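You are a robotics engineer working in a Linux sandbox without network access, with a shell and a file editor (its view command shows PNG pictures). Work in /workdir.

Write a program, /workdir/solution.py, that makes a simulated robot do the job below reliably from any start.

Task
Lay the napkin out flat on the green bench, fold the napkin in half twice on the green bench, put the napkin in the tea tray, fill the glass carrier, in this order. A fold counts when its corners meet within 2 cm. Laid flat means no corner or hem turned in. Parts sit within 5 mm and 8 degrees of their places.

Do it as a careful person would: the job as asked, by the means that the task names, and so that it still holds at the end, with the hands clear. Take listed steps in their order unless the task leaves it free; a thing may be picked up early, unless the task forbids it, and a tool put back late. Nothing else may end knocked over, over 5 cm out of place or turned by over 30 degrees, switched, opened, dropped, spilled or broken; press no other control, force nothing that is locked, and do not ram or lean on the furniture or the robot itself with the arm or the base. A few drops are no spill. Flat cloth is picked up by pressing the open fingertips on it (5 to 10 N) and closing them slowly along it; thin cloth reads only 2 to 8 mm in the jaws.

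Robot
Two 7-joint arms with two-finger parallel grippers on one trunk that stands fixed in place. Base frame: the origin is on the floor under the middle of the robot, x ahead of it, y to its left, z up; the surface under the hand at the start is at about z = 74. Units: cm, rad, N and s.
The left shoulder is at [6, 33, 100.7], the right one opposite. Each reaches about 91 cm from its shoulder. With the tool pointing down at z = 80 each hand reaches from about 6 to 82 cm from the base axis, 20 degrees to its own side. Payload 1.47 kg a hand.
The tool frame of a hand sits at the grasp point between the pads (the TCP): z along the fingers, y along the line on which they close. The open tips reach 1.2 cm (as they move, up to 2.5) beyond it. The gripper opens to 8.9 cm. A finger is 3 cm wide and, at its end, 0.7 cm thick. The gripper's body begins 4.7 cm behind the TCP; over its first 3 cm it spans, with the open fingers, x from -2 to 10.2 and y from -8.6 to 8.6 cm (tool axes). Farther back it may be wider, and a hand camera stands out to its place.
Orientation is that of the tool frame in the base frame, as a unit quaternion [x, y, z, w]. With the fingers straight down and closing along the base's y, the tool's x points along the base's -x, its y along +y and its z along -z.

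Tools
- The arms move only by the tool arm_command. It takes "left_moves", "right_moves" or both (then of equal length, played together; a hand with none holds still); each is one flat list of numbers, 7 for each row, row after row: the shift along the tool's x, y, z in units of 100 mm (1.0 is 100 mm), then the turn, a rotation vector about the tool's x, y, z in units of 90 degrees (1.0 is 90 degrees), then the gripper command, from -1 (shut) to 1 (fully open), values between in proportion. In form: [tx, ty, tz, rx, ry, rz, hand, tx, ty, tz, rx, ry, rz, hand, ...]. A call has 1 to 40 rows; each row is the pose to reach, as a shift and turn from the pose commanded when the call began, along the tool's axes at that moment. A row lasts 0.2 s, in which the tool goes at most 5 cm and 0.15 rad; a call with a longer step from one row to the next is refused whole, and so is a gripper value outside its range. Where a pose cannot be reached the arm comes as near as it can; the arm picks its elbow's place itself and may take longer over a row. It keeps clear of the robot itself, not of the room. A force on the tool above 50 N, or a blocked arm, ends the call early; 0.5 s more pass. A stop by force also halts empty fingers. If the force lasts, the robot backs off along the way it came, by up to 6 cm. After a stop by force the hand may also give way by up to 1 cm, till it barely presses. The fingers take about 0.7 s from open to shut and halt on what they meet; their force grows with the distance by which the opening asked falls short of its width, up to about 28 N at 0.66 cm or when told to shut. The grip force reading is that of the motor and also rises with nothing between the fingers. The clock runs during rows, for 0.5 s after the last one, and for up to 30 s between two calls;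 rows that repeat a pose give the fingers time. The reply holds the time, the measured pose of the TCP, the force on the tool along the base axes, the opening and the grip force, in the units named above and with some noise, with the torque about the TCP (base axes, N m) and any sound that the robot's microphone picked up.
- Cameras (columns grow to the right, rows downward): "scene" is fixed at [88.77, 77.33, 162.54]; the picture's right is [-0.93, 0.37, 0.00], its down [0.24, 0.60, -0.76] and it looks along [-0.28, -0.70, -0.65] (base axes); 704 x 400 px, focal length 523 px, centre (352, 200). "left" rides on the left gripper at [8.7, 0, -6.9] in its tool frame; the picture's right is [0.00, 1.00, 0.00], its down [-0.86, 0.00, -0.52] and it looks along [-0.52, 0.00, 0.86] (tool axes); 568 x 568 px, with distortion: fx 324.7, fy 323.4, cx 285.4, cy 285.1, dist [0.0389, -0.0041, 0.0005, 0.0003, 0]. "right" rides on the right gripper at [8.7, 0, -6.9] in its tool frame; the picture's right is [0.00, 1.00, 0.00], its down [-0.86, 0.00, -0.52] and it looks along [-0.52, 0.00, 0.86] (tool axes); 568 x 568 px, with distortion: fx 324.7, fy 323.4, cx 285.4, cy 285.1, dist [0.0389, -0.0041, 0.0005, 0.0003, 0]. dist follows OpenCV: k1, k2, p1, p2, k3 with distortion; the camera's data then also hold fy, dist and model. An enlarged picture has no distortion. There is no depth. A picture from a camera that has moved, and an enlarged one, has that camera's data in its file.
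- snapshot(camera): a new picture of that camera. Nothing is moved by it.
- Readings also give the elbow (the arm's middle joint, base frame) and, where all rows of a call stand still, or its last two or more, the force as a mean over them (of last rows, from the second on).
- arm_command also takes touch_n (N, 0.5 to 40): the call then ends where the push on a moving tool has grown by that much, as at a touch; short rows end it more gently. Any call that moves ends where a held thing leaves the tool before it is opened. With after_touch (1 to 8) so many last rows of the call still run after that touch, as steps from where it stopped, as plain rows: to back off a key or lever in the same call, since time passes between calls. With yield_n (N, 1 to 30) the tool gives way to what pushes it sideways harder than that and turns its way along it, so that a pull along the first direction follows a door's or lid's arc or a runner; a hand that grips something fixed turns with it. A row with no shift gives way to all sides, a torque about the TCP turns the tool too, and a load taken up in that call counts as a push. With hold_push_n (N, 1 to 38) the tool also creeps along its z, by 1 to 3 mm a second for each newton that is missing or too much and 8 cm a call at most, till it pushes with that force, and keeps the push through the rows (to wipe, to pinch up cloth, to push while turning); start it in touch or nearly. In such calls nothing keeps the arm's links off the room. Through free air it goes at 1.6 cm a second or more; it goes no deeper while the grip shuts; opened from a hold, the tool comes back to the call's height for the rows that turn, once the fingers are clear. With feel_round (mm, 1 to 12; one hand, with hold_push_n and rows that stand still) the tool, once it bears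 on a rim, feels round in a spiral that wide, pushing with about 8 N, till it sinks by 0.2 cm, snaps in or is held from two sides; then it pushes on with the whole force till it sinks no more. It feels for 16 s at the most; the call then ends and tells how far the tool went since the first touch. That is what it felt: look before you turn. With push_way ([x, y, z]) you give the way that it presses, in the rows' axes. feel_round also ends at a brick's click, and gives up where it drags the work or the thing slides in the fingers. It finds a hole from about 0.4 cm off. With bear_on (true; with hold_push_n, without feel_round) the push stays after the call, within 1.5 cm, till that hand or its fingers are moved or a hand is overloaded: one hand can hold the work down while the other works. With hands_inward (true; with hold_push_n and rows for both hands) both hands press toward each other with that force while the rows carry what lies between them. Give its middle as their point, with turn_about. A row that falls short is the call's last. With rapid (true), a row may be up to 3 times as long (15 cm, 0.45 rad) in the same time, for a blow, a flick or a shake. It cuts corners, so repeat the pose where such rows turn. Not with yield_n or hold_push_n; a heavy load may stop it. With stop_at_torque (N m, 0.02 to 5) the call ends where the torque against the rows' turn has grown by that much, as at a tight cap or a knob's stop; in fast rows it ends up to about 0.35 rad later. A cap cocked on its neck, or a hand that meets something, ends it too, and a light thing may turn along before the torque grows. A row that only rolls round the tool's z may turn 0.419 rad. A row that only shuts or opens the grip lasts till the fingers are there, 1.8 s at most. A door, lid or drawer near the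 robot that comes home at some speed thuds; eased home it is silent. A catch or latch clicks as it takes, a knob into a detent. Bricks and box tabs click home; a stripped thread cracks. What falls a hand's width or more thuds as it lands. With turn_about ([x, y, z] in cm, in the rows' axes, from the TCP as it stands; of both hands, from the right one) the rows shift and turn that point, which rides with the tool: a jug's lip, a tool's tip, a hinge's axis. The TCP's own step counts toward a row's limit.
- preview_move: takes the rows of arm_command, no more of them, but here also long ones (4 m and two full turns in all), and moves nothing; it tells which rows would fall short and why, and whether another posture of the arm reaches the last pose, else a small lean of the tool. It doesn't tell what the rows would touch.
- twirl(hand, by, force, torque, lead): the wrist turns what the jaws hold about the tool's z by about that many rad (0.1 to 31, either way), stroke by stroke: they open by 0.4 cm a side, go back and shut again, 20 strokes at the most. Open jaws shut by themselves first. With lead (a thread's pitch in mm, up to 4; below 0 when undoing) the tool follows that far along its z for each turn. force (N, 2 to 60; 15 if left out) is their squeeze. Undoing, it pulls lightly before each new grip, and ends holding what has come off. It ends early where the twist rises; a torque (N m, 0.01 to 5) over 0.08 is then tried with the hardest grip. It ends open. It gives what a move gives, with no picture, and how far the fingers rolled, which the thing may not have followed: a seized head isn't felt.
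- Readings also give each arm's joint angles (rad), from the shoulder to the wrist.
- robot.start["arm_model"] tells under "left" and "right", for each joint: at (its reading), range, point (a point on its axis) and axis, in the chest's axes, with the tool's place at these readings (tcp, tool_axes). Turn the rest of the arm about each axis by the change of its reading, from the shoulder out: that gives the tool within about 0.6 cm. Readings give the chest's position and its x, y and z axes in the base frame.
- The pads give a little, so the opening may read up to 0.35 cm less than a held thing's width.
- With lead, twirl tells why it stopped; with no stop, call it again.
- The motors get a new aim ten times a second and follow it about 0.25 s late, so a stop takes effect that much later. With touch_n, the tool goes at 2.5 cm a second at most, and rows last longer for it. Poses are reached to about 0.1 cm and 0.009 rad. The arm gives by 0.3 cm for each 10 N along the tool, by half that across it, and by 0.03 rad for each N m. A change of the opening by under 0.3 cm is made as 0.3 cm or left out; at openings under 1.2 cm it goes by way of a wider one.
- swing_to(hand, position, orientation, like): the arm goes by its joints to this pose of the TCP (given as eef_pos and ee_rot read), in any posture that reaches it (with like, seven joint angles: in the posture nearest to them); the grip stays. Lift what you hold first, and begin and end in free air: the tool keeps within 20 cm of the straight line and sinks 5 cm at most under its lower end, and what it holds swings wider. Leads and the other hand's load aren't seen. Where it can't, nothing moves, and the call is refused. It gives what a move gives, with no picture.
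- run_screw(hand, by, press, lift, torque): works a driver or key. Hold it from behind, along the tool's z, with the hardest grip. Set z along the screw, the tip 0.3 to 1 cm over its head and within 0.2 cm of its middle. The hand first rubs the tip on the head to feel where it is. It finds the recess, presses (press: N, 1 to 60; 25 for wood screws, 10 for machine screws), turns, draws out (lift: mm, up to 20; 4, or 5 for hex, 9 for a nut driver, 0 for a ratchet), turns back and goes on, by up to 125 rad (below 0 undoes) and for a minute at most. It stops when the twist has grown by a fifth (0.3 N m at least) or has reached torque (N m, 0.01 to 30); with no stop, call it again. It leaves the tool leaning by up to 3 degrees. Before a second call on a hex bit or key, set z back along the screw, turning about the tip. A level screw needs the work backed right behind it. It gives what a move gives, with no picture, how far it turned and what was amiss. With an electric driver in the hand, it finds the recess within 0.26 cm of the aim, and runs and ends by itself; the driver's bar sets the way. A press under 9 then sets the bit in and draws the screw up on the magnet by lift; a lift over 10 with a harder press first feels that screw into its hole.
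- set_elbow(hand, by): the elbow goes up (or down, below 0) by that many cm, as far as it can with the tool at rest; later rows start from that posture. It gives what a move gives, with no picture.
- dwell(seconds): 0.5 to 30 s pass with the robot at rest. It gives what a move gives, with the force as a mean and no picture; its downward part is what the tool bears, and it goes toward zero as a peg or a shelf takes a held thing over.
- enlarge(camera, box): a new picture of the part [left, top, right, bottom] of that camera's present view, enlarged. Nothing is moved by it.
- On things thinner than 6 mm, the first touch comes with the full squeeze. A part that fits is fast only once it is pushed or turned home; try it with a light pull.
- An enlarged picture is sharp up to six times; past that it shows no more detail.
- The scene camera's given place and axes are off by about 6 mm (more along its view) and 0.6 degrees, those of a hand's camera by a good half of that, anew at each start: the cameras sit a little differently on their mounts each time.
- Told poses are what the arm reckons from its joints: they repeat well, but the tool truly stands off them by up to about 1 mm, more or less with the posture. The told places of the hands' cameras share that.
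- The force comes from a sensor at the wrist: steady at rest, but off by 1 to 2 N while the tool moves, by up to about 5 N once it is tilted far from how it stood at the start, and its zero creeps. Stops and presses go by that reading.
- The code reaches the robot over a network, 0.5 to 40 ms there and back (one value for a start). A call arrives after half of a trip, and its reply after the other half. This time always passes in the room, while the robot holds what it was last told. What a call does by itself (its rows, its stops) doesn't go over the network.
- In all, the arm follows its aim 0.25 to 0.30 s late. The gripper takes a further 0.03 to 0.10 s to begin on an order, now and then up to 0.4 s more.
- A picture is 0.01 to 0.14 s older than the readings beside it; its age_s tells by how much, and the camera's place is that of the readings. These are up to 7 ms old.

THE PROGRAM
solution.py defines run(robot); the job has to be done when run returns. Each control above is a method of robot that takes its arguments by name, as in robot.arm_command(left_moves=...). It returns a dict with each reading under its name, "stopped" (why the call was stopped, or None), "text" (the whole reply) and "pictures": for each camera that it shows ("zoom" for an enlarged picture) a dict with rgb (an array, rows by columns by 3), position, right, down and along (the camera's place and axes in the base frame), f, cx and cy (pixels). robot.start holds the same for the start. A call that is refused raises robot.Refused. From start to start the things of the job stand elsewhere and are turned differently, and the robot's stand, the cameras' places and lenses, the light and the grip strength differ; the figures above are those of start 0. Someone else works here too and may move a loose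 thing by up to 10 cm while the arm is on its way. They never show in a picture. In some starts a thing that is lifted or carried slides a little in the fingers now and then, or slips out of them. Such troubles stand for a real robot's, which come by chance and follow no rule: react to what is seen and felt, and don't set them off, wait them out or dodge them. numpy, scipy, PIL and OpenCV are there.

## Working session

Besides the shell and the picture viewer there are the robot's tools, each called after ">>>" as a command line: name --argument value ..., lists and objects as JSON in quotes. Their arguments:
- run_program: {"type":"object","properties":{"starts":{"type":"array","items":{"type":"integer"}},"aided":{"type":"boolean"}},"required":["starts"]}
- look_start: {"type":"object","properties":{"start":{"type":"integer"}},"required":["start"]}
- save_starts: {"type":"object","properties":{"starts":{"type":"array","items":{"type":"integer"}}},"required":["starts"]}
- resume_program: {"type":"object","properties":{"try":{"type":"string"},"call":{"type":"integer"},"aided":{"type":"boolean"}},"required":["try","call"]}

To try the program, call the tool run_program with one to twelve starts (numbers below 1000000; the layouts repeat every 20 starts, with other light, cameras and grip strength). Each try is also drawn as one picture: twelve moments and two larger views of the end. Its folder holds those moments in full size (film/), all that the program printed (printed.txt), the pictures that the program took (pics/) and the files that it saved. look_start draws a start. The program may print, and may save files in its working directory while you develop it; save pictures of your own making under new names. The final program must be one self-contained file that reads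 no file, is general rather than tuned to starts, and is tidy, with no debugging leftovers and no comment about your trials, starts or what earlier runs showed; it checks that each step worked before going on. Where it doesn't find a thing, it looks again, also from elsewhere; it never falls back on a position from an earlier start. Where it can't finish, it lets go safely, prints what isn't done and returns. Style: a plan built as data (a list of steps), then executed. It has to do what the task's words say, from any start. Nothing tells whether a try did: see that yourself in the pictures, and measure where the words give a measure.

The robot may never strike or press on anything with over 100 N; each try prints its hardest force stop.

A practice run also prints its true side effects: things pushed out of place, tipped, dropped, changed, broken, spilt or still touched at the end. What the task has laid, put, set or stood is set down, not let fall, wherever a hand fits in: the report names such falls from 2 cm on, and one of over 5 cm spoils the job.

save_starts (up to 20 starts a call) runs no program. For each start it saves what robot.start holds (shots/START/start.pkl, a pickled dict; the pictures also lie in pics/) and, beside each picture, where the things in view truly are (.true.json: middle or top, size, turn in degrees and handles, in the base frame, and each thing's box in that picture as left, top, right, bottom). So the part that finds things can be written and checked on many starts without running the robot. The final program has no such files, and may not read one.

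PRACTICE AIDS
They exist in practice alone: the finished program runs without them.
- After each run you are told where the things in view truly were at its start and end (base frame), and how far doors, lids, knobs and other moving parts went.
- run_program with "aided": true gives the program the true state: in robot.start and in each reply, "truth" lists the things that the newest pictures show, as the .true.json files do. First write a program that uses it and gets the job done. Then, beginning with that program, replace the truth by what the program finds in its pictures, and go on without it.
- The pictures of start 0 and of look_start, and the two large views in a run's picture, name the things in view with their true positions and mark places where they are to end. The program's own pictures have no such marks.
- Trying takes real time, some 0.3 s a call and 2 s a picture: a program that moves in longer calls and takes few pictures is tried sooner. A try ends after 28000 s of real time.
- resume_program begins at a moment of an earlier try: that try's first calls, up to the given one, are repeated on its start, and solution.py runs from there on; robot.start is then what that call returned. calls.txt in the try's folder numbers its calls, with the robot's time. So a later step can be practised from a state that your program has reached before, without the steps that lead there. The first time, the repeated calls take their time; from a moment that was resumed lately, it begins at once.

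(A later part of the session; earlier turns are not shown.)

View /workdir/viz/a.jpg

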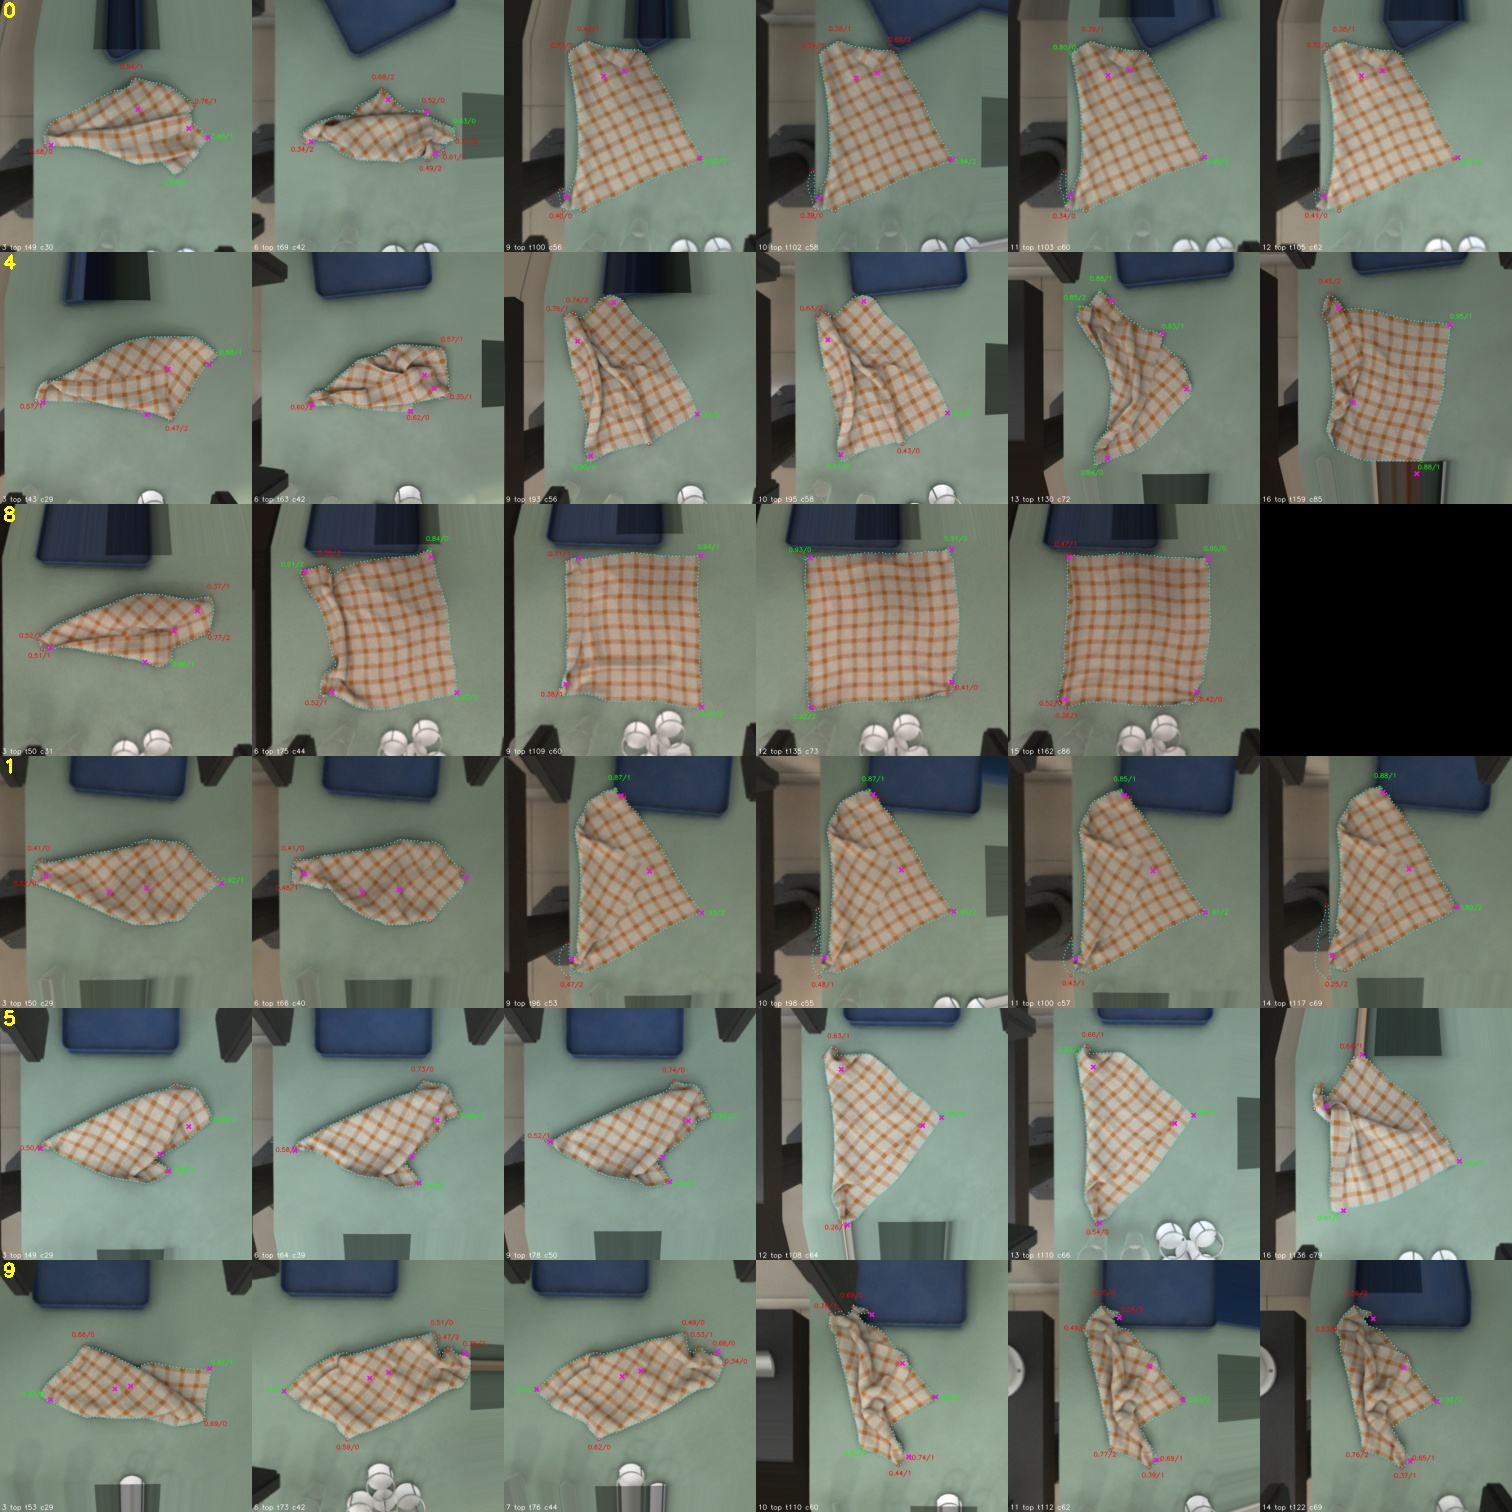

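```bash
cd /workdir && cat parts/p1_geometry.py parts/p2_view.py parts/p3_cloth.py
```

```text
"""Lay a napkin flat, fold it twice, put it in the tea tray and fill the glass carrier.

Lengths are in cm and angles in degrees, all in the robot's base frame.
"""
import itertools
import math
from dataclasses import dataclass, replace
from functools import cached_property

import cv2
import numpy as np
from scipy import ndimage, optimize
from scipy.spatial import cKDTree
from scipy.spatial.transform import Rotation

# ---------------------------------------------------------------- sizes
BENCH = 74.0                        # height of the bench top
NAPKIN = 33.5                       # side of the napkin
CHECK, STRIPE = 3.35, 0.92          # period of its checks, width of a stripe
TRAY_HALF, TRAY_BASE, TRAY_ROUND = 12.4, 12.0, 1.8      # half widths, corner radius
TRAY_RIM, TRAY_FLOOR = BENCH + 2.2, BENCH + 0.4
GLASS_RADIUS, GLASS_RIM = 2.7, BENCH + 8.0
RING_RADIUS, RING_OFFSET, RING_HEIGHT = 2.76, 5.2, BENCH + 4.55
WIRE, FLOOR_RADIUS, HANDLE_TOP = 0.16, 3.0, BENCH + 13.3

SHOULDER = {"left": np.array([6.0, 33.0, 100.7]), "right": np.array([6.0, -33.0, 100.7])}
HANDS = tuple(SHOULDER)
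CLEAR = BENCH + 20.0                # a hand travels over everything at this height
OPEN = 8.9                          # widest opening of the jaws
CAMERA = np.array([8.7, 0.0, -6.9])  # place of a hand's camera in its tool frame


class Failure(Exception):
    """A step could not be done."""


# ---------------------------------------------------------------- geometry
def unit(angle):
    """Unit vector(s) in the plane of the bench."""
    return np.stack([np.cos(np.radians(angle)), np.sin(np.radians(angle))], -1)


def heading(vector):
    return np.degrees(np.arctan2(vector[..., 1], vector[..., 0]))


def norm(vector):
    return np.linalg.norm(vector, axis=-1)


def wrap(angle, period=360.0):
    return (angle + period / 2) % period - period / 2


def at_height(xy, z):
    xy = np.asarray(xy, float)
    return np.concatenate([xy, np.broadcast_to(z, xy.shape[:-1])[..., None]], -1)


def crossing(point_a, way_a, point_b, way_b):
    """Where two lines in the plane meet."""
    return point_a + way_a * np.linalg.solve(np.array([way_a, -way_b]).T, point_b - point_a)[0]


def square(centre, turn, half):
    """Corners of a square: near left, near right, far right, far left at turn 0."""
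    return centre + half * math.sqrt(2) * unit(turn + np.array([135.0, 225.0, 315.0, 45.0]))


def square_distance(xy, centre, turn, half):
    """Signed distance of points from a square's outline, below 0 inside."""
    local = np.abs((xy - centre) @ unit(turn + np.array([0.0, 90.0])).T) - half
    return norm(np.maximum(local, 0)) + np.minimum(local.max(-1), 0)


# ---------------------------------------------------------------- pictures
class View:
    """A picture and its camera; mount is the camera's error (shift in cm, turn in degrees)."""

    def __init__(self, picture, mount=np.zeros(6)):
        self.picture = picture
        told = np.array([picture["right"], picture["down"], picture["along"]], float)
        self.place = np.array(picture["position"], float) + mount[:3] @ told
        self.axes = Rotation.from_rotvec(mount[3:], degrees=True).as_matrix() @ told

    def pixels(self, points):
        """Where points of the room show in the picture (column, row)."""
        picture = self.picture
        local = (points - self.place) @ self.axes.T
        depth = np.maximum(local[..., 2], 0.1)
        x, y = local[..., 0] / depth, local[..., 1] / depth
        if picture.get("dist") is not None:
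            k1, k2, p1, p2, k3 = picture["dist"]
            r2 = np.minimum(x * x + y * y, 3.0)
            gain = 1 + r2 * (k1 + r2 * (k2 + r2 * k3))
            x, y = (x * gain + 2 * p1 * x * y + p2 * (r2 + 2 * x * x),
                    y * gain + p1 * (r2 + 2 * y * y) + 2 * p2 * x * y)
        return np.stack([x * picture["f"] + picture["cx"],
                         y * picture.get("fy", picture["f"]) + picture["cy"]], -1)


class Map:
    """A view redrawn as seen from straight above, true to scale at one height."""

    def __init__(self, view, centre, half, z=BENCH, cell=0.1):
        self.view, self.z, self.cell = view, z, cell
        self.origin = np.asarray(centre, float) - half
        steps = np.arange(0, 2 * half, cell)
        self.grid = self.origin + np.stack(np.meshgrid(steps, steps), -1)
        pixels = view.pixels(at_height(self.grid, z)).astype(np.float32)
        rgb = view.picture["rgb"].astype(np.float32)
        self.seen = ((pixels > 1) & (pixels < np.array(rgb.shape[1::-1]) - 2)).all(-1)
        rgb = cv2.remap(cv2.GaussianBlur(rgb, (0, 0), 0.6), pixels[..., 0], pixels[..., 1],
                        cv2.INTER_LINEAR, borderMode=cv2.BORDER_REPLICATE)
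        self.rgb = rgb  # DBG
        logs = np.log(rgb + 4)
        red, blue = logs[..., 0] - logs[..., 1], logs[..., 2] - logs[..., 1]
        green = self.seen & (0.65 * red + 0.35 * blue < -0.04) & (blue < 0.12) & (rgb[..., 1] > 50)
        if green.mean() < 0.01:
            green = np.ones_like(green)
        # Colours are taken relative to the bench, which cancels the light and the colour cast.
        self.red, self.blue = red - np.median(red[green]), blue - np.median(blue[green])
        self.pale = 0.65 * self.red + 0.35 * self.blue      # the same in sun and in shade
        self.light = logs[..., 1] - np.median(logs[..., 1][green])

    def sample(self, image, xy):
        index = np.moveaxis((np.asarray(xy) - self.origin) / self.cell, -1, 0)[::-1]
        return ndimage.map_coordinates(image, index, np.float32, order=1, mode="nearest")

    def lifted(self, xy, z):
        """Where points at height z show in this map, and by what factor they are enlarged."""
        eye = self.view.place
        scale = (eye[2] - self.z) / (eye[2] - z)
        return eye[:2] + (xy - eye[:2]) * scale, scale

    def blur(self, image, size):
        return cv2.GaussianBlur(image.astype(np.float32), (0, 0), size / self.cell)

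    def distance(self, mask):
        """Distance of every cell from the mask."""
        return cv2.distanceTransform((~mask).astype(np.uint8), cv2.DIST_L2, 5) * self.cell

    def outline(self, mask):
        """The outer edge of a mask, anticlockwise, with a point every millimetre."""
        contours, _ = cv2.findContours(mask.astype(np.uint8), cv2.RETR_EXTERNAL,
                                       cv2.CHAIN_APPROX_NONE)
        contour = max(contours, key=cv2.contourArea)
        if cv2.contourArea(contour, oriented=True) < 0:
            contour = contour[::-1]
        points = ndimage.gaussian_filter1d(contour[:, 0] * self.cell, 1.2, axis=0, mode="wrap")
        points = np.vstack([points, points[:1]]) + self.origin
        length = np.r_[0, np.cumsum(norm(np.diff(points, axis=0)))]
        even = np.arange(0, length[-1], 0.1)
        return np.stack([np.interp(even, length, column) for column in points.T], -1)


def largest_patch(mask, weight):
    """The connected part of the mask that holds the most weight, with its holes filled."""
    labels, count = ndimage.label(mask)
    if count == 0:
        return mask
    sums = ndimage.sum(weight, labels, np.arange(1, count + 1))
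    return ndimage.binary_fill_holes(labels == 1 + np.argmax(sums))


# ---------------------------------------------------------------- the napkin in a picture
@dataclass
class Tip:
    """A place on the napkin's outline where a hand could pinch it."""
    xy: np.ndarray
    outward: float          # heading from the cloth to the bare bench
    match: float = 0.0      # how well the checks there fit a corner of the napkin
    striped: int = 0        # how many of that corner's two hems carry a stripe
    hems: tuple = ()        # headings of the outline from there, anticlockwise one first
    missing: float = 0.0    # how far the cloth stays short of the point where those hems would meet

    @property
    def is_corner(self):
        return self.match > 0.78


class Cloth:
    """The napkin as one map shows it: its mask, outline and tips."""

    def __init__(self, chart):
        self.chart = chart
        warm = (chart.blur(chart.pale, 0.08) > 0.065) & (chart.blur(chart.red - chart.blue, 0.08) > 0.04)
        red = chart.blur(chart.red, 0.15)
        dots = (red > 0.34) & (red - chart.blur(red, 1.0) > 0.08) & (chart.light > -1.2) & chart.seen
        mask = warm & (chart.light > -1.1) & chart.seen
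        mask = ndimage.binary_opening(mask & (chart.distance(dots) < 4.0), iterations=2)
        self.mask = largest_patch(mask, dots)
        self.area = self.mask.sum() * chart.cell ** 2
        self.found = self.area > 25 and dots[self.mask].mean() > 0.02
        if self.found:
            self.centre = chart.grid[self.mask].mean(0)
            self.outline = chart.outline(self.mask)
            fingers = (chart.light < -0.9) & (chart.blur(chart.blue - chart.red, 0.2) < 0.25)
            hidden = np.pad(~chart.seen[1:-1, 1:-1], 1, constant_values=True)
            hidden |= ndimage.binary_opening(fingers & ~self.mask, iterations=round(0.6 / chart.cell))
            self.whole = chart.distance(hidden)[self.mask].min() > 0.4

    def tips(self):
        """The pointed places of the outline."""
        line = self.outline
        ahead, behind = np.roll(line, -16, 0) - line, np.roll(line, 16, 0) - line
        angle = (heading(behind) - heading(ahead)) % 360
        sharpest = angle == ndimage.minimum_filter1d(angle, 21, mode="wrap")
        return [self.tip(index) for index in np.flatnonzero(sharpest & (angle < 140))]

    def corners(self):
        """Where the hems of a spread-out napkin meet or would meet, anticlockwise from near left."""
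        line, tips, corners = self.outline, self.tips(), []
        box = cv2.boxPoints(cv2.minAreaRect(line.astype(np.float32)))
        for way in sorted(heading(box - box.mean(0)), key=lambda way: (way - 90) % 360):
            index = (line @ unit(way)).argmax()
            arms = [line[(index + side * np.arange(45, 125)) % len(line)] for side in (1, -1)]
            ways = np.array([arm[40:].mean(0) - arm[:40].mean(0) for arm in arms])
            point = crossing(arms[0].mean(0), ways[0], arms[1].mean(0), ways[1])
            tip = min(tips, key=lambda tip: norm(tip.xy - point) - 2 * tip.match, default=None)
            missing = max(0.0, (point - line[index]) @ unit(way))
            if tip is None or (not tip.is_corner and missing > 1.0) or norm(tip.xy - point) > 3:
                tip = Tip(line[norm(line - point).argmin()], way)
            corners.append(replace(tip, outward=way, hems=tuple(heading(ways)), missing=missing))
        return corners

    def tip(self, index):
        """Fit the checks beside an outline point to each kind of corner that the napkin has."""
        line = self.outline
        arms = [line[(index + way * np.arange(4, 24)) % len(line)] for way in (1, -1)]
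        ways = np.array([arm[10:].mean(0) - arm[:10].mean(0) for arm in arms])
        ways /= norm(ways)[:, None]
        opening = (heading(ways[1]) - heading(ways[0])) % 360
        tip = Tip(line[index], heading(ways[0]) + opening / 2 + 180, hems=tuple(heading(ways)))
        if not 45 < opening < 130:
            return tip
        point = crossing(arms[0].mean(0), ways[0], arms[1].mean(0), ways[1])
        if norm(point - tip.xy) < 0.6:
            tip.xy = point
        steps = np.arange(0.2, 3.9, 0.2)
        u, v = (axis.ravel() for axis in np.meshgrid(steps, steps))
        u, v = u[u + v < 6.0], v[u + v < 6.0]
        sides = [np.array([scale * unit(heading(way) + turn) for scale in (0.78, 0.9, 1.0, 1.08)
                           for turn in (-8, 0, 8)]) for way in ways]
        points = (tip.xy + u[:, None] * sides[0][:, None, None]
                  + v[:, None] * sides[1][None, :, None]).reshape(-1, len(u), 2)
        tone = np.interp(self.chart.sample(self.chart.red, points), (0.15, 0.31, 0.6), (0, 1, 2))
        tone -= tone.mean(1, keepdims=True)
        for first, second in itertools.product((0, 1), repeat=2):
            pattern = stripe_share(u, first) + stripe_share(v, second)
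            pattern -= pattern.mean()
            match = (tone @ pattern / (norm(tone) * norm(pattern) + 1e-9)).max()
            if match > tip.match:
                tip.match, tip.striped = match, first + second
        return tip


def stripe_share(distance, hem_is_striped):
    """1 on a stripe and 0 between stripes, at a distance from a hem."""
    middle = STRIPE / 2 if hem_is_striped else CHECK - STRIPE / 2
    return np.clip((STRIPE / 2 - np.abs(wrap(distance - middle, CHECK))) / 0.3 + 0.5, 0, 1)
```

```bash
cd /workdir && cat parts/p4_things.py parts/p5_arms.py
```

```text
# ---------------------------------------------------------------- tray, glasses and carrier in a picture
def edge_points(chart, mask, beside):
    """Points on the edge of a mask, only where it borders on the mask `beside`."""
    edge = mask & ~ndimage.binary_erosion(mask) | ~mask & ndimage.binary_dilation(mask)
    return chart.grid[edge & (chart.distance(beside) < 0.35) & (chart.distance(~chart.seen) > 0.5)]


def bare_bench(chart):
    return ((chart.blur(chart.pale, 0.1) < 0.05) & (chart.blur(chart.blue, 0.1) < 0.12)
            & (chart.light > -0.9) & chart.seen)


def fit_outline(distance, points, guesses):
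    """The pose (x, y, turn) that puts most points on an outline, and their share."""
    guess = min(guesses, key=lambda pose: np.minimum(np.abs(distance(pose, points[::5])), 1).sum())
    for slack in (0.4, 0.08):
        guess = optimize.least_squares(distance, guess, args=(points,), loss="cauchy",
                                       f_scale=slack, x_scale=(1, 1, 8), max_nfev=30).x
    return guess, np.mean(np.abs(distance(guess, points)) < 0.2)


def find_tray(view, near, half=40.0):
    """The tray's pose (x, y, turn), or None."""
    def blue_patch(chart):
        mask = (chart.blur(chart.blue - chart.red, 0.1) > 0.36) & chart.seen
        mask = ndimage.binary_opening(mask, iterations=2)
        return largest_patch(mask, mask)

    def distance(pose, points):
        foot, scale = chart.lifted(pose[:2], BENCH)
        rim = square_distance(points, pose[:2], pose[2], TRAY_HALF - TRAY_ROUND)
        base = square_distance(points, foot, pose[2], (TRAY_BASE - TRAY_ROUND) * scale)
        return np.minimum(rim, base) - TRAY_ROUND

    chart = Map(view, near, half, TRAY_RIM, cell=0.25)
    mask = blue_patch(chart)
    if mask.sum() * chart.cell ** 2 < 150:
        return None
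    chart = Map(view, chart.grid[mask].mean(0), 24, TRAY_RIM)
    mask = blue_patch(chart)
    points = edge_points(chart, mask, bare_bench(chart))
    if len(points) < 900:
        return None
    centre, _, turn = cv2.minAreaRect(chart.grid[mask].astype(np.float32))
    pose, share = fit_outline(distance, points, [np.array([*centre, turn])])
    pose[2] = wrap(pose[2], 90)
    find_tray.last = (chart, points, share)  # DBG
    return pose if share > 0.6 else None


def find_glasses(view, near, half=25.0):
    """The places of the glasses that stand on the bench, the clearest first."""
    chart = Map(view, near, half, GLASS_RIM)
    pale = chart.blur(chart.pale, 0.1)
    solid = ((chart.blur(pale, 0.15) > 0.082) | (chart.blur(chart.blue, 0.15) > 0.15)
             | (chart.light < -0.9) | ~chart.seen)
    clear = chart.distance(solid) > 0.35
    radius = norm(np.stack(np.mgrid[-34:35, -34:35], -1)) * chart.cell - GLASS_RADIUS
    inside, outside = ((np.abs(radius - side) < 0.2).astype(np.float32) for side in (-0.25, 0.25))
    response = cv2.filter2D(np.clip(pale, -0.03, 0.05), -1,
                            inside / inside.sum() - outside / outside.sum())
    peaks = (response == ndimage.maximum_filter(response, 21)) & (response > 0.005)
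    shifts = np.stack(np.mgrid[-6:7, -6:7], -1).reshape(-1, 2)
    found = []
    for centre in chart.grid[peaks & (chart.blur(solid, 1.3) < 0.4)]:
        ways = unit(np.arange(0, 360, 5))
        ways = ways[chart.sample(clear, centre + (GLASS_RADIUS + 0.3) * ways) > 0.5]
        if len(ways) < 36:
            continue
        for step in (0.07, 0.015):      # the mouth is paler than the bench round it
            centres = centre + step * shifts
            inner, outer = (chart.sample(pale, centres[:, None] + (GLASS_RADIUS + side) * ways)
                            for side in (-0.15, 0.15))
            contrast = np.tanh((inner - outer) / 0.03).mean(1)
            centre = centres[contrast.argmax()]
        if contrast.max() > 0.38:
            found.append((contrast.max(), centre))
        find_glasses.scores.append((contrast.max(), centre))  # DBG
    glasses = []
    for _, centre in sorted(found, key=lambda entry: -entry[0]):
        if all(norm(centre - other) > 1.8 * GLASS_RADIUS for other in glasses):
            glasses.append(centre)
    return glasses
find_glasses.scores = []  # DBG


def ring_places(carrier):
    return carrier[:2] + RING_OFFSET * unit(carrier[2] + np.array([45.0, 135.0, 225.0, 315.0]))


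def find_carrier(view, near, half=25.0):
    """The carrier's pose (x, y, turn), or None."""
    def steel_in(chart, least):
        tint = chart.blur(chart.red - chart.blue, 0.15)
        return ((chart.blur(chart.pale, 0.05) > least) & (np.abs(tint) < 0.15)
                & (chart.light > -1.0) & chart.seen)

    def distance(pose, points):
        places = ring_places(pose)
        rings, scale = chart.lifted(places, RING_HEIGHT)
        to_rings = np.abs(norm(points[:, None] - rings) - RING_RADIUS * scale) - WIRE * scale
        to_floors = norm(points[:, None] - places) - FLOOR_RADIUS
        return np.minimum(to_rings, to_floors).min(1)

    chart = Map(view, near, half, cell=0.2)
    steel = steel_in(chart, 0.08) & (chart.blur(chart.red, 0.5) < 0.175)
    lump = chart.blur(steel, 3.5) - chart.blur(~bare_bench(chart) & chart.seen, 9.0)
    if lump.max() < 0.25:
        return None
    centre = chart.grid[np.unravel_index(lump.argmax(), lump.shape)]
    chart = Map(view, centre, 15, BENCH + 0.2, cell=0.08)
    points = edge_points(chart, steel_in(chart, 0.06), bare_bench(chart))
    points = points[norm(points - centre) < 11.5]
    if len(points) < 400:
        return None
    guesses = [np.array([*(centre + shift), turn]) for turn in range(0, 90, 10)
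               for shift in itertools.product(np.arange(-3, 3.1, 0.75), repeat=2)]
    pose, share = fit_outline(distance, points, guesses)
    pose[2] = wrap(pose[2], 90)
    find_carrier.last = (chart, points, share, lump.max())  # DBG
    return pose if share > 0.6 else None


def landmarks(view, near):
    """Points of the tray, the carrier and the glasses that a view shows."""
    points = [at_height(glass, GLASS_RIM) for glass in find_glasses(view, near, 35)]
    carrier, tray = find_carrier(view, near, 35), find_tray(view, near)
    if carrier is not None:
        points += list(at_height(ring_places(carrier), (BENCH + RING_HEIGHT) / 2))
    if tray is not None:
        points += list(at_height(square(tray[:2], tray[2], TRAY_HALF), TRAY_RIM))
    return np.reshape(points, (-1, 3))


def calibrate(sightings):
    """The errors of both hand cameras that make sightings (hand, view, landmarks) agree."""
    points = np.vstack([marks for _, _, marks in sightings])
    same = ((norm(points[:, None] - points) < 2.8) & (points[:, None, 2] == points[:, 2])).astype(float)
    same /= same.sum(1, keepdims=True)

    def disagreement(errors):
        mounts = dict(zip(HANDS, errors.reshape(2, 6)))
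        places = []
        for hand, view, marks in sightings:
            true = View(view.picture, mounts[hand])
            rays = (marks - view.place) @ view.axes.T @ true.axes
            places.append(true.place + rays * (marks[:, 2:] - true.place[2]) / rays[:, 2:])
        places = np.vstack(places)[:, :2]
        return np.r_[(places - same @ places).ravel() / 0.06, errors / 0.4]

    errors = optimize.least_squares(disagreement, np.zeros(12), loss="soft_l1", f_scale=1.5).x
    calibrate.rms = 0.06 * np.sqrt(np.mean(disagreement(errors)[:-12] ** 2))  # DBG
    return dict(zip(HANDS, errors.reshape(2, 6)))


# ---------------------------------------------------------------- poses of a hand
@dataclass(frozen=True)
class Pose:
    """A hand's pose. The jaws close across yaw; lean is the way the fingers point off the vertical."""
    x: float
    y: float
    z: float
    yaw: float = 90.0
    lean_x: float = 0.0
    lean_y: float = 0.0
    grip: float = OPEN

    @property
    def xy(self):
        return np.array([self.x, self.y])

    @property
    def place(self):
        return np.array([self.x, self.y, self.z])

    @property
    def lean(self):
        return np.array([self.lean_x, self.lean_y])

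    @cached_property
    def axes(self):
        tilt = cv2.Rodrigues(np.radians([self.lean_y, -self.lean_x, 0.0]))[0]
        cos, sin = unit(self.yaw)
        return tilt @ np.array([[-cos, -sin, 0], [-sin, cos, 0], [0, 0, -1]])

    @property
    def tip(self):
        """The point between the fingertips."""
        return self.place + tip_length(self.grip) * self.axes[:, 2]

    @property
    def numbers(self):
        return np.array([self.x, self.y, self.z, self.yaw, self.lean_x, self.lean_y, self.grip])

    def but(self, xy=None, lean=None, **changes):
        if xy is not None:
            changes.update(x=xy[0], y=xy[1])
        if lean is not None:
            changes.update(lean_x=lean[0], lean_y=lean[1])
        return replace(self, **changes)

    def over(self, height, surface=BENCH):
        """The same pose with the lowest point of the fingertips that high over a surface."""
        down = np.abs(self.axes[2])
        return self.but(z=surface + height + down @ [1.0, self.grip / 2 + 0.5, tip_length(self.grip)])

    def tip_at(self, xy):
        """The same pose with the point between the fingertips over xy."""
        return self.but(xy=xy - tip_length(self.grip) * self.axes[:2, 2])


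def tip_length(grip):
    """How far the fingertips reach beyond the TCP."""
    return np.interp(grip, (0, 2, 4.5, 6, 7.5, OPEN), (2.55, 2.55, 2.4, 2.15, 1.75, 1.2))


def wrist_of(hand, pose):
    along = pose.axes[:, 2]
    flange = pose.place - 24.7 * along
    across = SHOULDER[hand] - flange
    across = across - (across @ along) * along
    return flange + 7.6 * across / norm(across)


def bearing(hand, xy):
    return heading(xy - SHOULDER[hand][:2])


def elbow_of(hand, wrist):
    """The place of the elbow when it stands straight up between shoulder and wrist."""
    span = norm(wrist - SHOULDER[hand])
    way = (wrist - SHOULDER[hand]) / span
    up = np.array([0, 0, 1.0]) - way[2] * way
    along = np.clip((span ** 2 + 29.8 ** 2 - 35.1 ** 2) / (2 * span), -29.8, 29.8)
    return SHOULDER[hand] + along * way + math.sqrt(29.8 ** 2 - along ** 2) * up / norm(up)


def within_reach(hand, pose):
    """Whether the arm takes this pose, with the wrist bent and the last joint inside its range."""
    wrist = wrist_of(hand, pose)
    forearm = wrist - elbow_of(hand, wrist)
    return (14 < norm(wrist - SHOULDER[hand]) < 62.7 and forearm @ pose.axes[:, 2] < 0.9 * norm(forearm)
            and norm((wrist - SHOULDER[hand])[:2]) > 10 and norm(pose.xy - SHOULDER[hand][:2]) > 24
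            and 22 < pose.yaw - bearing(hand, pose.xy) < 338)


def leant_to_reach(hand, pose):
    """The pose with as much outward lean added as the arm needs to reach it."""
    for extra in range(0, 60, 2):
        leant = pose.but(lean=pose.lean + extra * unit(bearing(hand, pose.xy)))
        if norm(wrist_of(hand, leant) - SHOULDER[hand]) < 61.5 or norm(leant.lean) > 52:
            break
    return leant


def tips_pose(hand, xy, height, yaw, grip=0.0, lean=(0, 0)):
    """The pose that has the fingertips this high over xy, leaning outward if the reach asks for it."""
    for extra in range(0, 60, 2):
        pose = Pose(0, 0, 0, yaw, *(lean + extra * unit(bearing(hand, xy))), grip).over(height).tip_at(xy)
        if norm(wrist_of(hand, pose) - SHOULDER[hand]) < 61.5 or norm(pose.lean) > 52:
            break
    return pose


def hand_points(pose):
    """Points that fill the shape of the fingers, the gripper and its camera."""
    half, tip = pose.grip / 2, tip_length(pose.grip)
    flare = 5.0 + 0.8 * half
    boxes = [((-2.3, 2.3), (-flare, flare), (-8, -4.4)), ((-3.7, 3.7), (-5.2, 5.2), (-15, -8)),
             ((-5.6, -3.7), (-2.5, 2.5), (-12, -7.7)), ((7.4, 10.9), (-1.5, 1.5), (-10, -6.3)),
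             ((3.7, 9), (0, 0), (-12, -12))]
    for side in (-1, 1):
        boxes += [((-1.5, 1.5), (side * half, side * (half + 0.7)), (tip - 0.8, tip)),
                  ((-1.5, 1.5), (side * half, side * (half + 1.4)), (-1.5, tip - 0.8)),
                  ((-1.8, 1.8), (side * half, side * (half + 3.0)), (-4.4, -2.5))]
    points = [np.stack(np.meshgrid(*[np.linspace(a, b, 1 + math.ceil(abs(b - a) / 1.6)) for a, b in box]), -1)
              for box in boxes]
    return pose.place + np.vstack([box.reshape(-1, 3) for box in points]) @ pose.axes.T


def arm_points(hand, pose):
    """Points along the middle of the wrist and the forearm, with the elbow up."""
    wrist = wrist_of(hand, pose)
    stem = pose.place - np.arange(16, 29, 3)[:, None] * pose.axes[:, 2]
    return np.vstack([stem, np.linspace(wrist, elbow_of(hand, wrist), 12)])


def gap_between(poses):
    """The least distance between the two arms."""
    parts = [[(hand_points(pose), 0.3), (arm_points(hand, pose), 5.0)] for hand, pose in poses.items()]
    return min(cKDTree(a).query(b)[0].min() - ra - rb for (a, ra), (b, rb) in itertools.product(*parts))


def clearance(pose, posts):
    """The least distance of a hand from upright cylinders, given as rows (x, y, radius, top)."""
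    points = hand_points(pose)[:, None]
    beside, above = norm(points[..., :2] - posts[:, :2]) - posts[:, 2], points[..., 2] - posts[:, 3]
    outside = np.hypot(np.maximum(beside, 0), np.maximum(above, 0))
    return (outside + np.minimum(np.maximum(beside, above), 0)).min(initial=99.0)


# ---------------------------------------------------------------- moving the arms
class Arms:
    """Moves both arms through poses and keeps their newest readings."""

    def __init__(self, robot):
        self.robot, self.reading = robot, robot.start
        self.grip = {hand: self.width(hand) if robot.start[hand + "_gripper_force"] < 8 else 0.0
                     for hand in HANDS}
        self.mounts = {hand: np.zeros(6) for hand in HANDS}

    def width(self, hand):
        return self.reading[hand + "_gripper_width"]

    def force(self, hand):
        return np.array(self.reading[hand + "_wrist_force"])

    def pose(self, hand):
        place = np.array(self.reading[hand + "_eef_pos"], float)
        axes = Rotation.from_quat(self.reading[hand + "_ee_rot"]).as_matrix()
        lean = axes[:2, 2] / np.sinc(np.arccos(np.clip(-axes[2, 2], -1, 1)) / np.pi) * 180 / np.pi
        yaw = -heading((Pose(0, 0, 0, 0, *lean).axes.T @ axes)[:2, 0])
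        roll = np.degrees(self.reading[hand + "_joint angles"][6]) * (1 if hand == "left" else -1)
        rough = bearing(hand, place[:2]) + 180 + roll
        return Pose(*place, rough + wrap(yaw - rough), *lean, self.grip[hand])

    def look(self, hand):
        return View(self.robot.snapshot(camera=hand)["pictures"][hand], self.mounts[hand])

    def move(self, *stops, step=4.5, fast=False, **options):
        """Go through stops, each a dict of poses by hand, with "step" for its own cm per row.

        Returns why the move was stopped, or None.
        """
        now = {hand: self.pose(hand).numbers for hand in HANDS if any(hand in stop for stop in stops)}
        rows = []
        for stop in stops:
            goal = {hand: stop[hand].numbers if hand in stop else now[hand] for hand in now}
            count = stop.get("rows", 1)
            for hand in now:
                change = goal[hand] - now[hand]
                count = max(count, math.ceil(norm(change[:3]) / stop.get("step", 9.0 if fast else step)),
                            math.ceil(norm(change[3:6]) / (20 if fast else 7.5)))
            rows += [{hand: Pose(*(now[hand] + (goal[hand] - now[hand]) * (k + 1) / count)) for hand in now}
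                     for k in range(count)]
            now = goal
        while rows:
            count = 1
            while count < min(len(rows), 40) and all(
                    np.abs(pose.numbers - rows[0][hand].numbers)[3:6].sum() < 150
                    for hand, pose in rows[count].items()):
                count += 1
            part, rows = rows[:count], rows[count:]
            moves = {hand + "_moves": [number for row in part for number in self.row(hand, row[hand])]
                     for hand in now}
            try:
                self.reading = self.robot.arm_command(**moves, **options, **({"rapid": True} if fast else {}))
            except self.robot.Refused as refusal:
                trace("refused", refusal)  # DBG
                return str(refusal)
            trace_move(self, part[-1])  # DBG
            self.grip.update({hand: pose.grip for hand, pose in part[-1].items()})
            if self.reading["stopped"]:
                return self.reading["stopped"]
            if "out of reach" in self.reading["text"]:
                return "out of reach"
        return None

    def row(self, hand, goal):
        """A pose as a row of arm_command."""
        now = self.pose(hand)
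        turn = Rotation.from_matrix(now.axes.T @ goal.axes).as_rotvec()
        numbers = [*((goal.place - now.place) @ now.axes / 10), *(turn / (np.pi / 2)),
                   np.clip(2 * goal.grip / OPEN - 1, -1, 1)]
        return [float(number) for number in numbers]

    def arrived(self, poses, slack=0.5):
        return all(norm(self.pose(hand).place - pose.place) < slack
                   and norm((self.pose(hand).numbers - pose.numbers)[3:6]) < 4 for hand, pose in poses.items())

    def untwist(self, hand):
        """Swing an arm whose joints have drifted back to the posture with the elbow straight up."""
        joints = self.reading[hand + "_joint angles"]
        if abs(joints[2]) < 0.7 and abs(joints[4]) < 1.4 and joints[5] > 0:
            return
        pose, side = self.pose(hand), 1 if hand == "left" else -1
        way = bearing(hand, pose.xy)
        pose = pose.but(z=max(pose.z, CLEAR + 4), yaw=np.clip(pose.yaw, way + 40, way + 320))
        pose = leant_to_reach(hand, pose)
        like = np.radians([-side * way, 0, 0, 120, 0, 70, side * (pose.yaw - way - 180)])
        try:
            self.reading = self.robot.swing_to(hand=hand, position=pose.place.tolist(), like=like.tolist(),
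                                               orientation=Rotation.from_matrix(pose.axes).as_quat().tolist())
            trace_move(self, {hand: pose})  # DBG
        except self.robot.Refused as refusal:
            trace("refused swing", refusal)  # DBG
            return

    def travel(self, poses):
        """Take empty hands to poses, over everything on the bench. Returns whether they got there."""
        for _ in range(2):
            low = {hand: self.pose(hand) for hand in poses if self.pose(hand).z < CLEAR - 0.5}
            if low:
                self.move({hand: leant_to_reach(hand, pose.but(z=CLEAR)) for hand, pose in low.items()},
                          fast=True)
            for hand in poses:
                self.untwist(hand)
            stops = [poses]
            if any(pose.z < CLEAR for pose in poses.values()):
                high = {hand: leant_to_reach(hand, pose.but(z=max(pose.z, CLEAR)))
                        for hand, pose in poses.items()}
                stops = [high, high, {**poses, "step": 5.0}]
            if self.move(*stops, fast=True) is None and self.arrived(poses):
                return True
        return False
```

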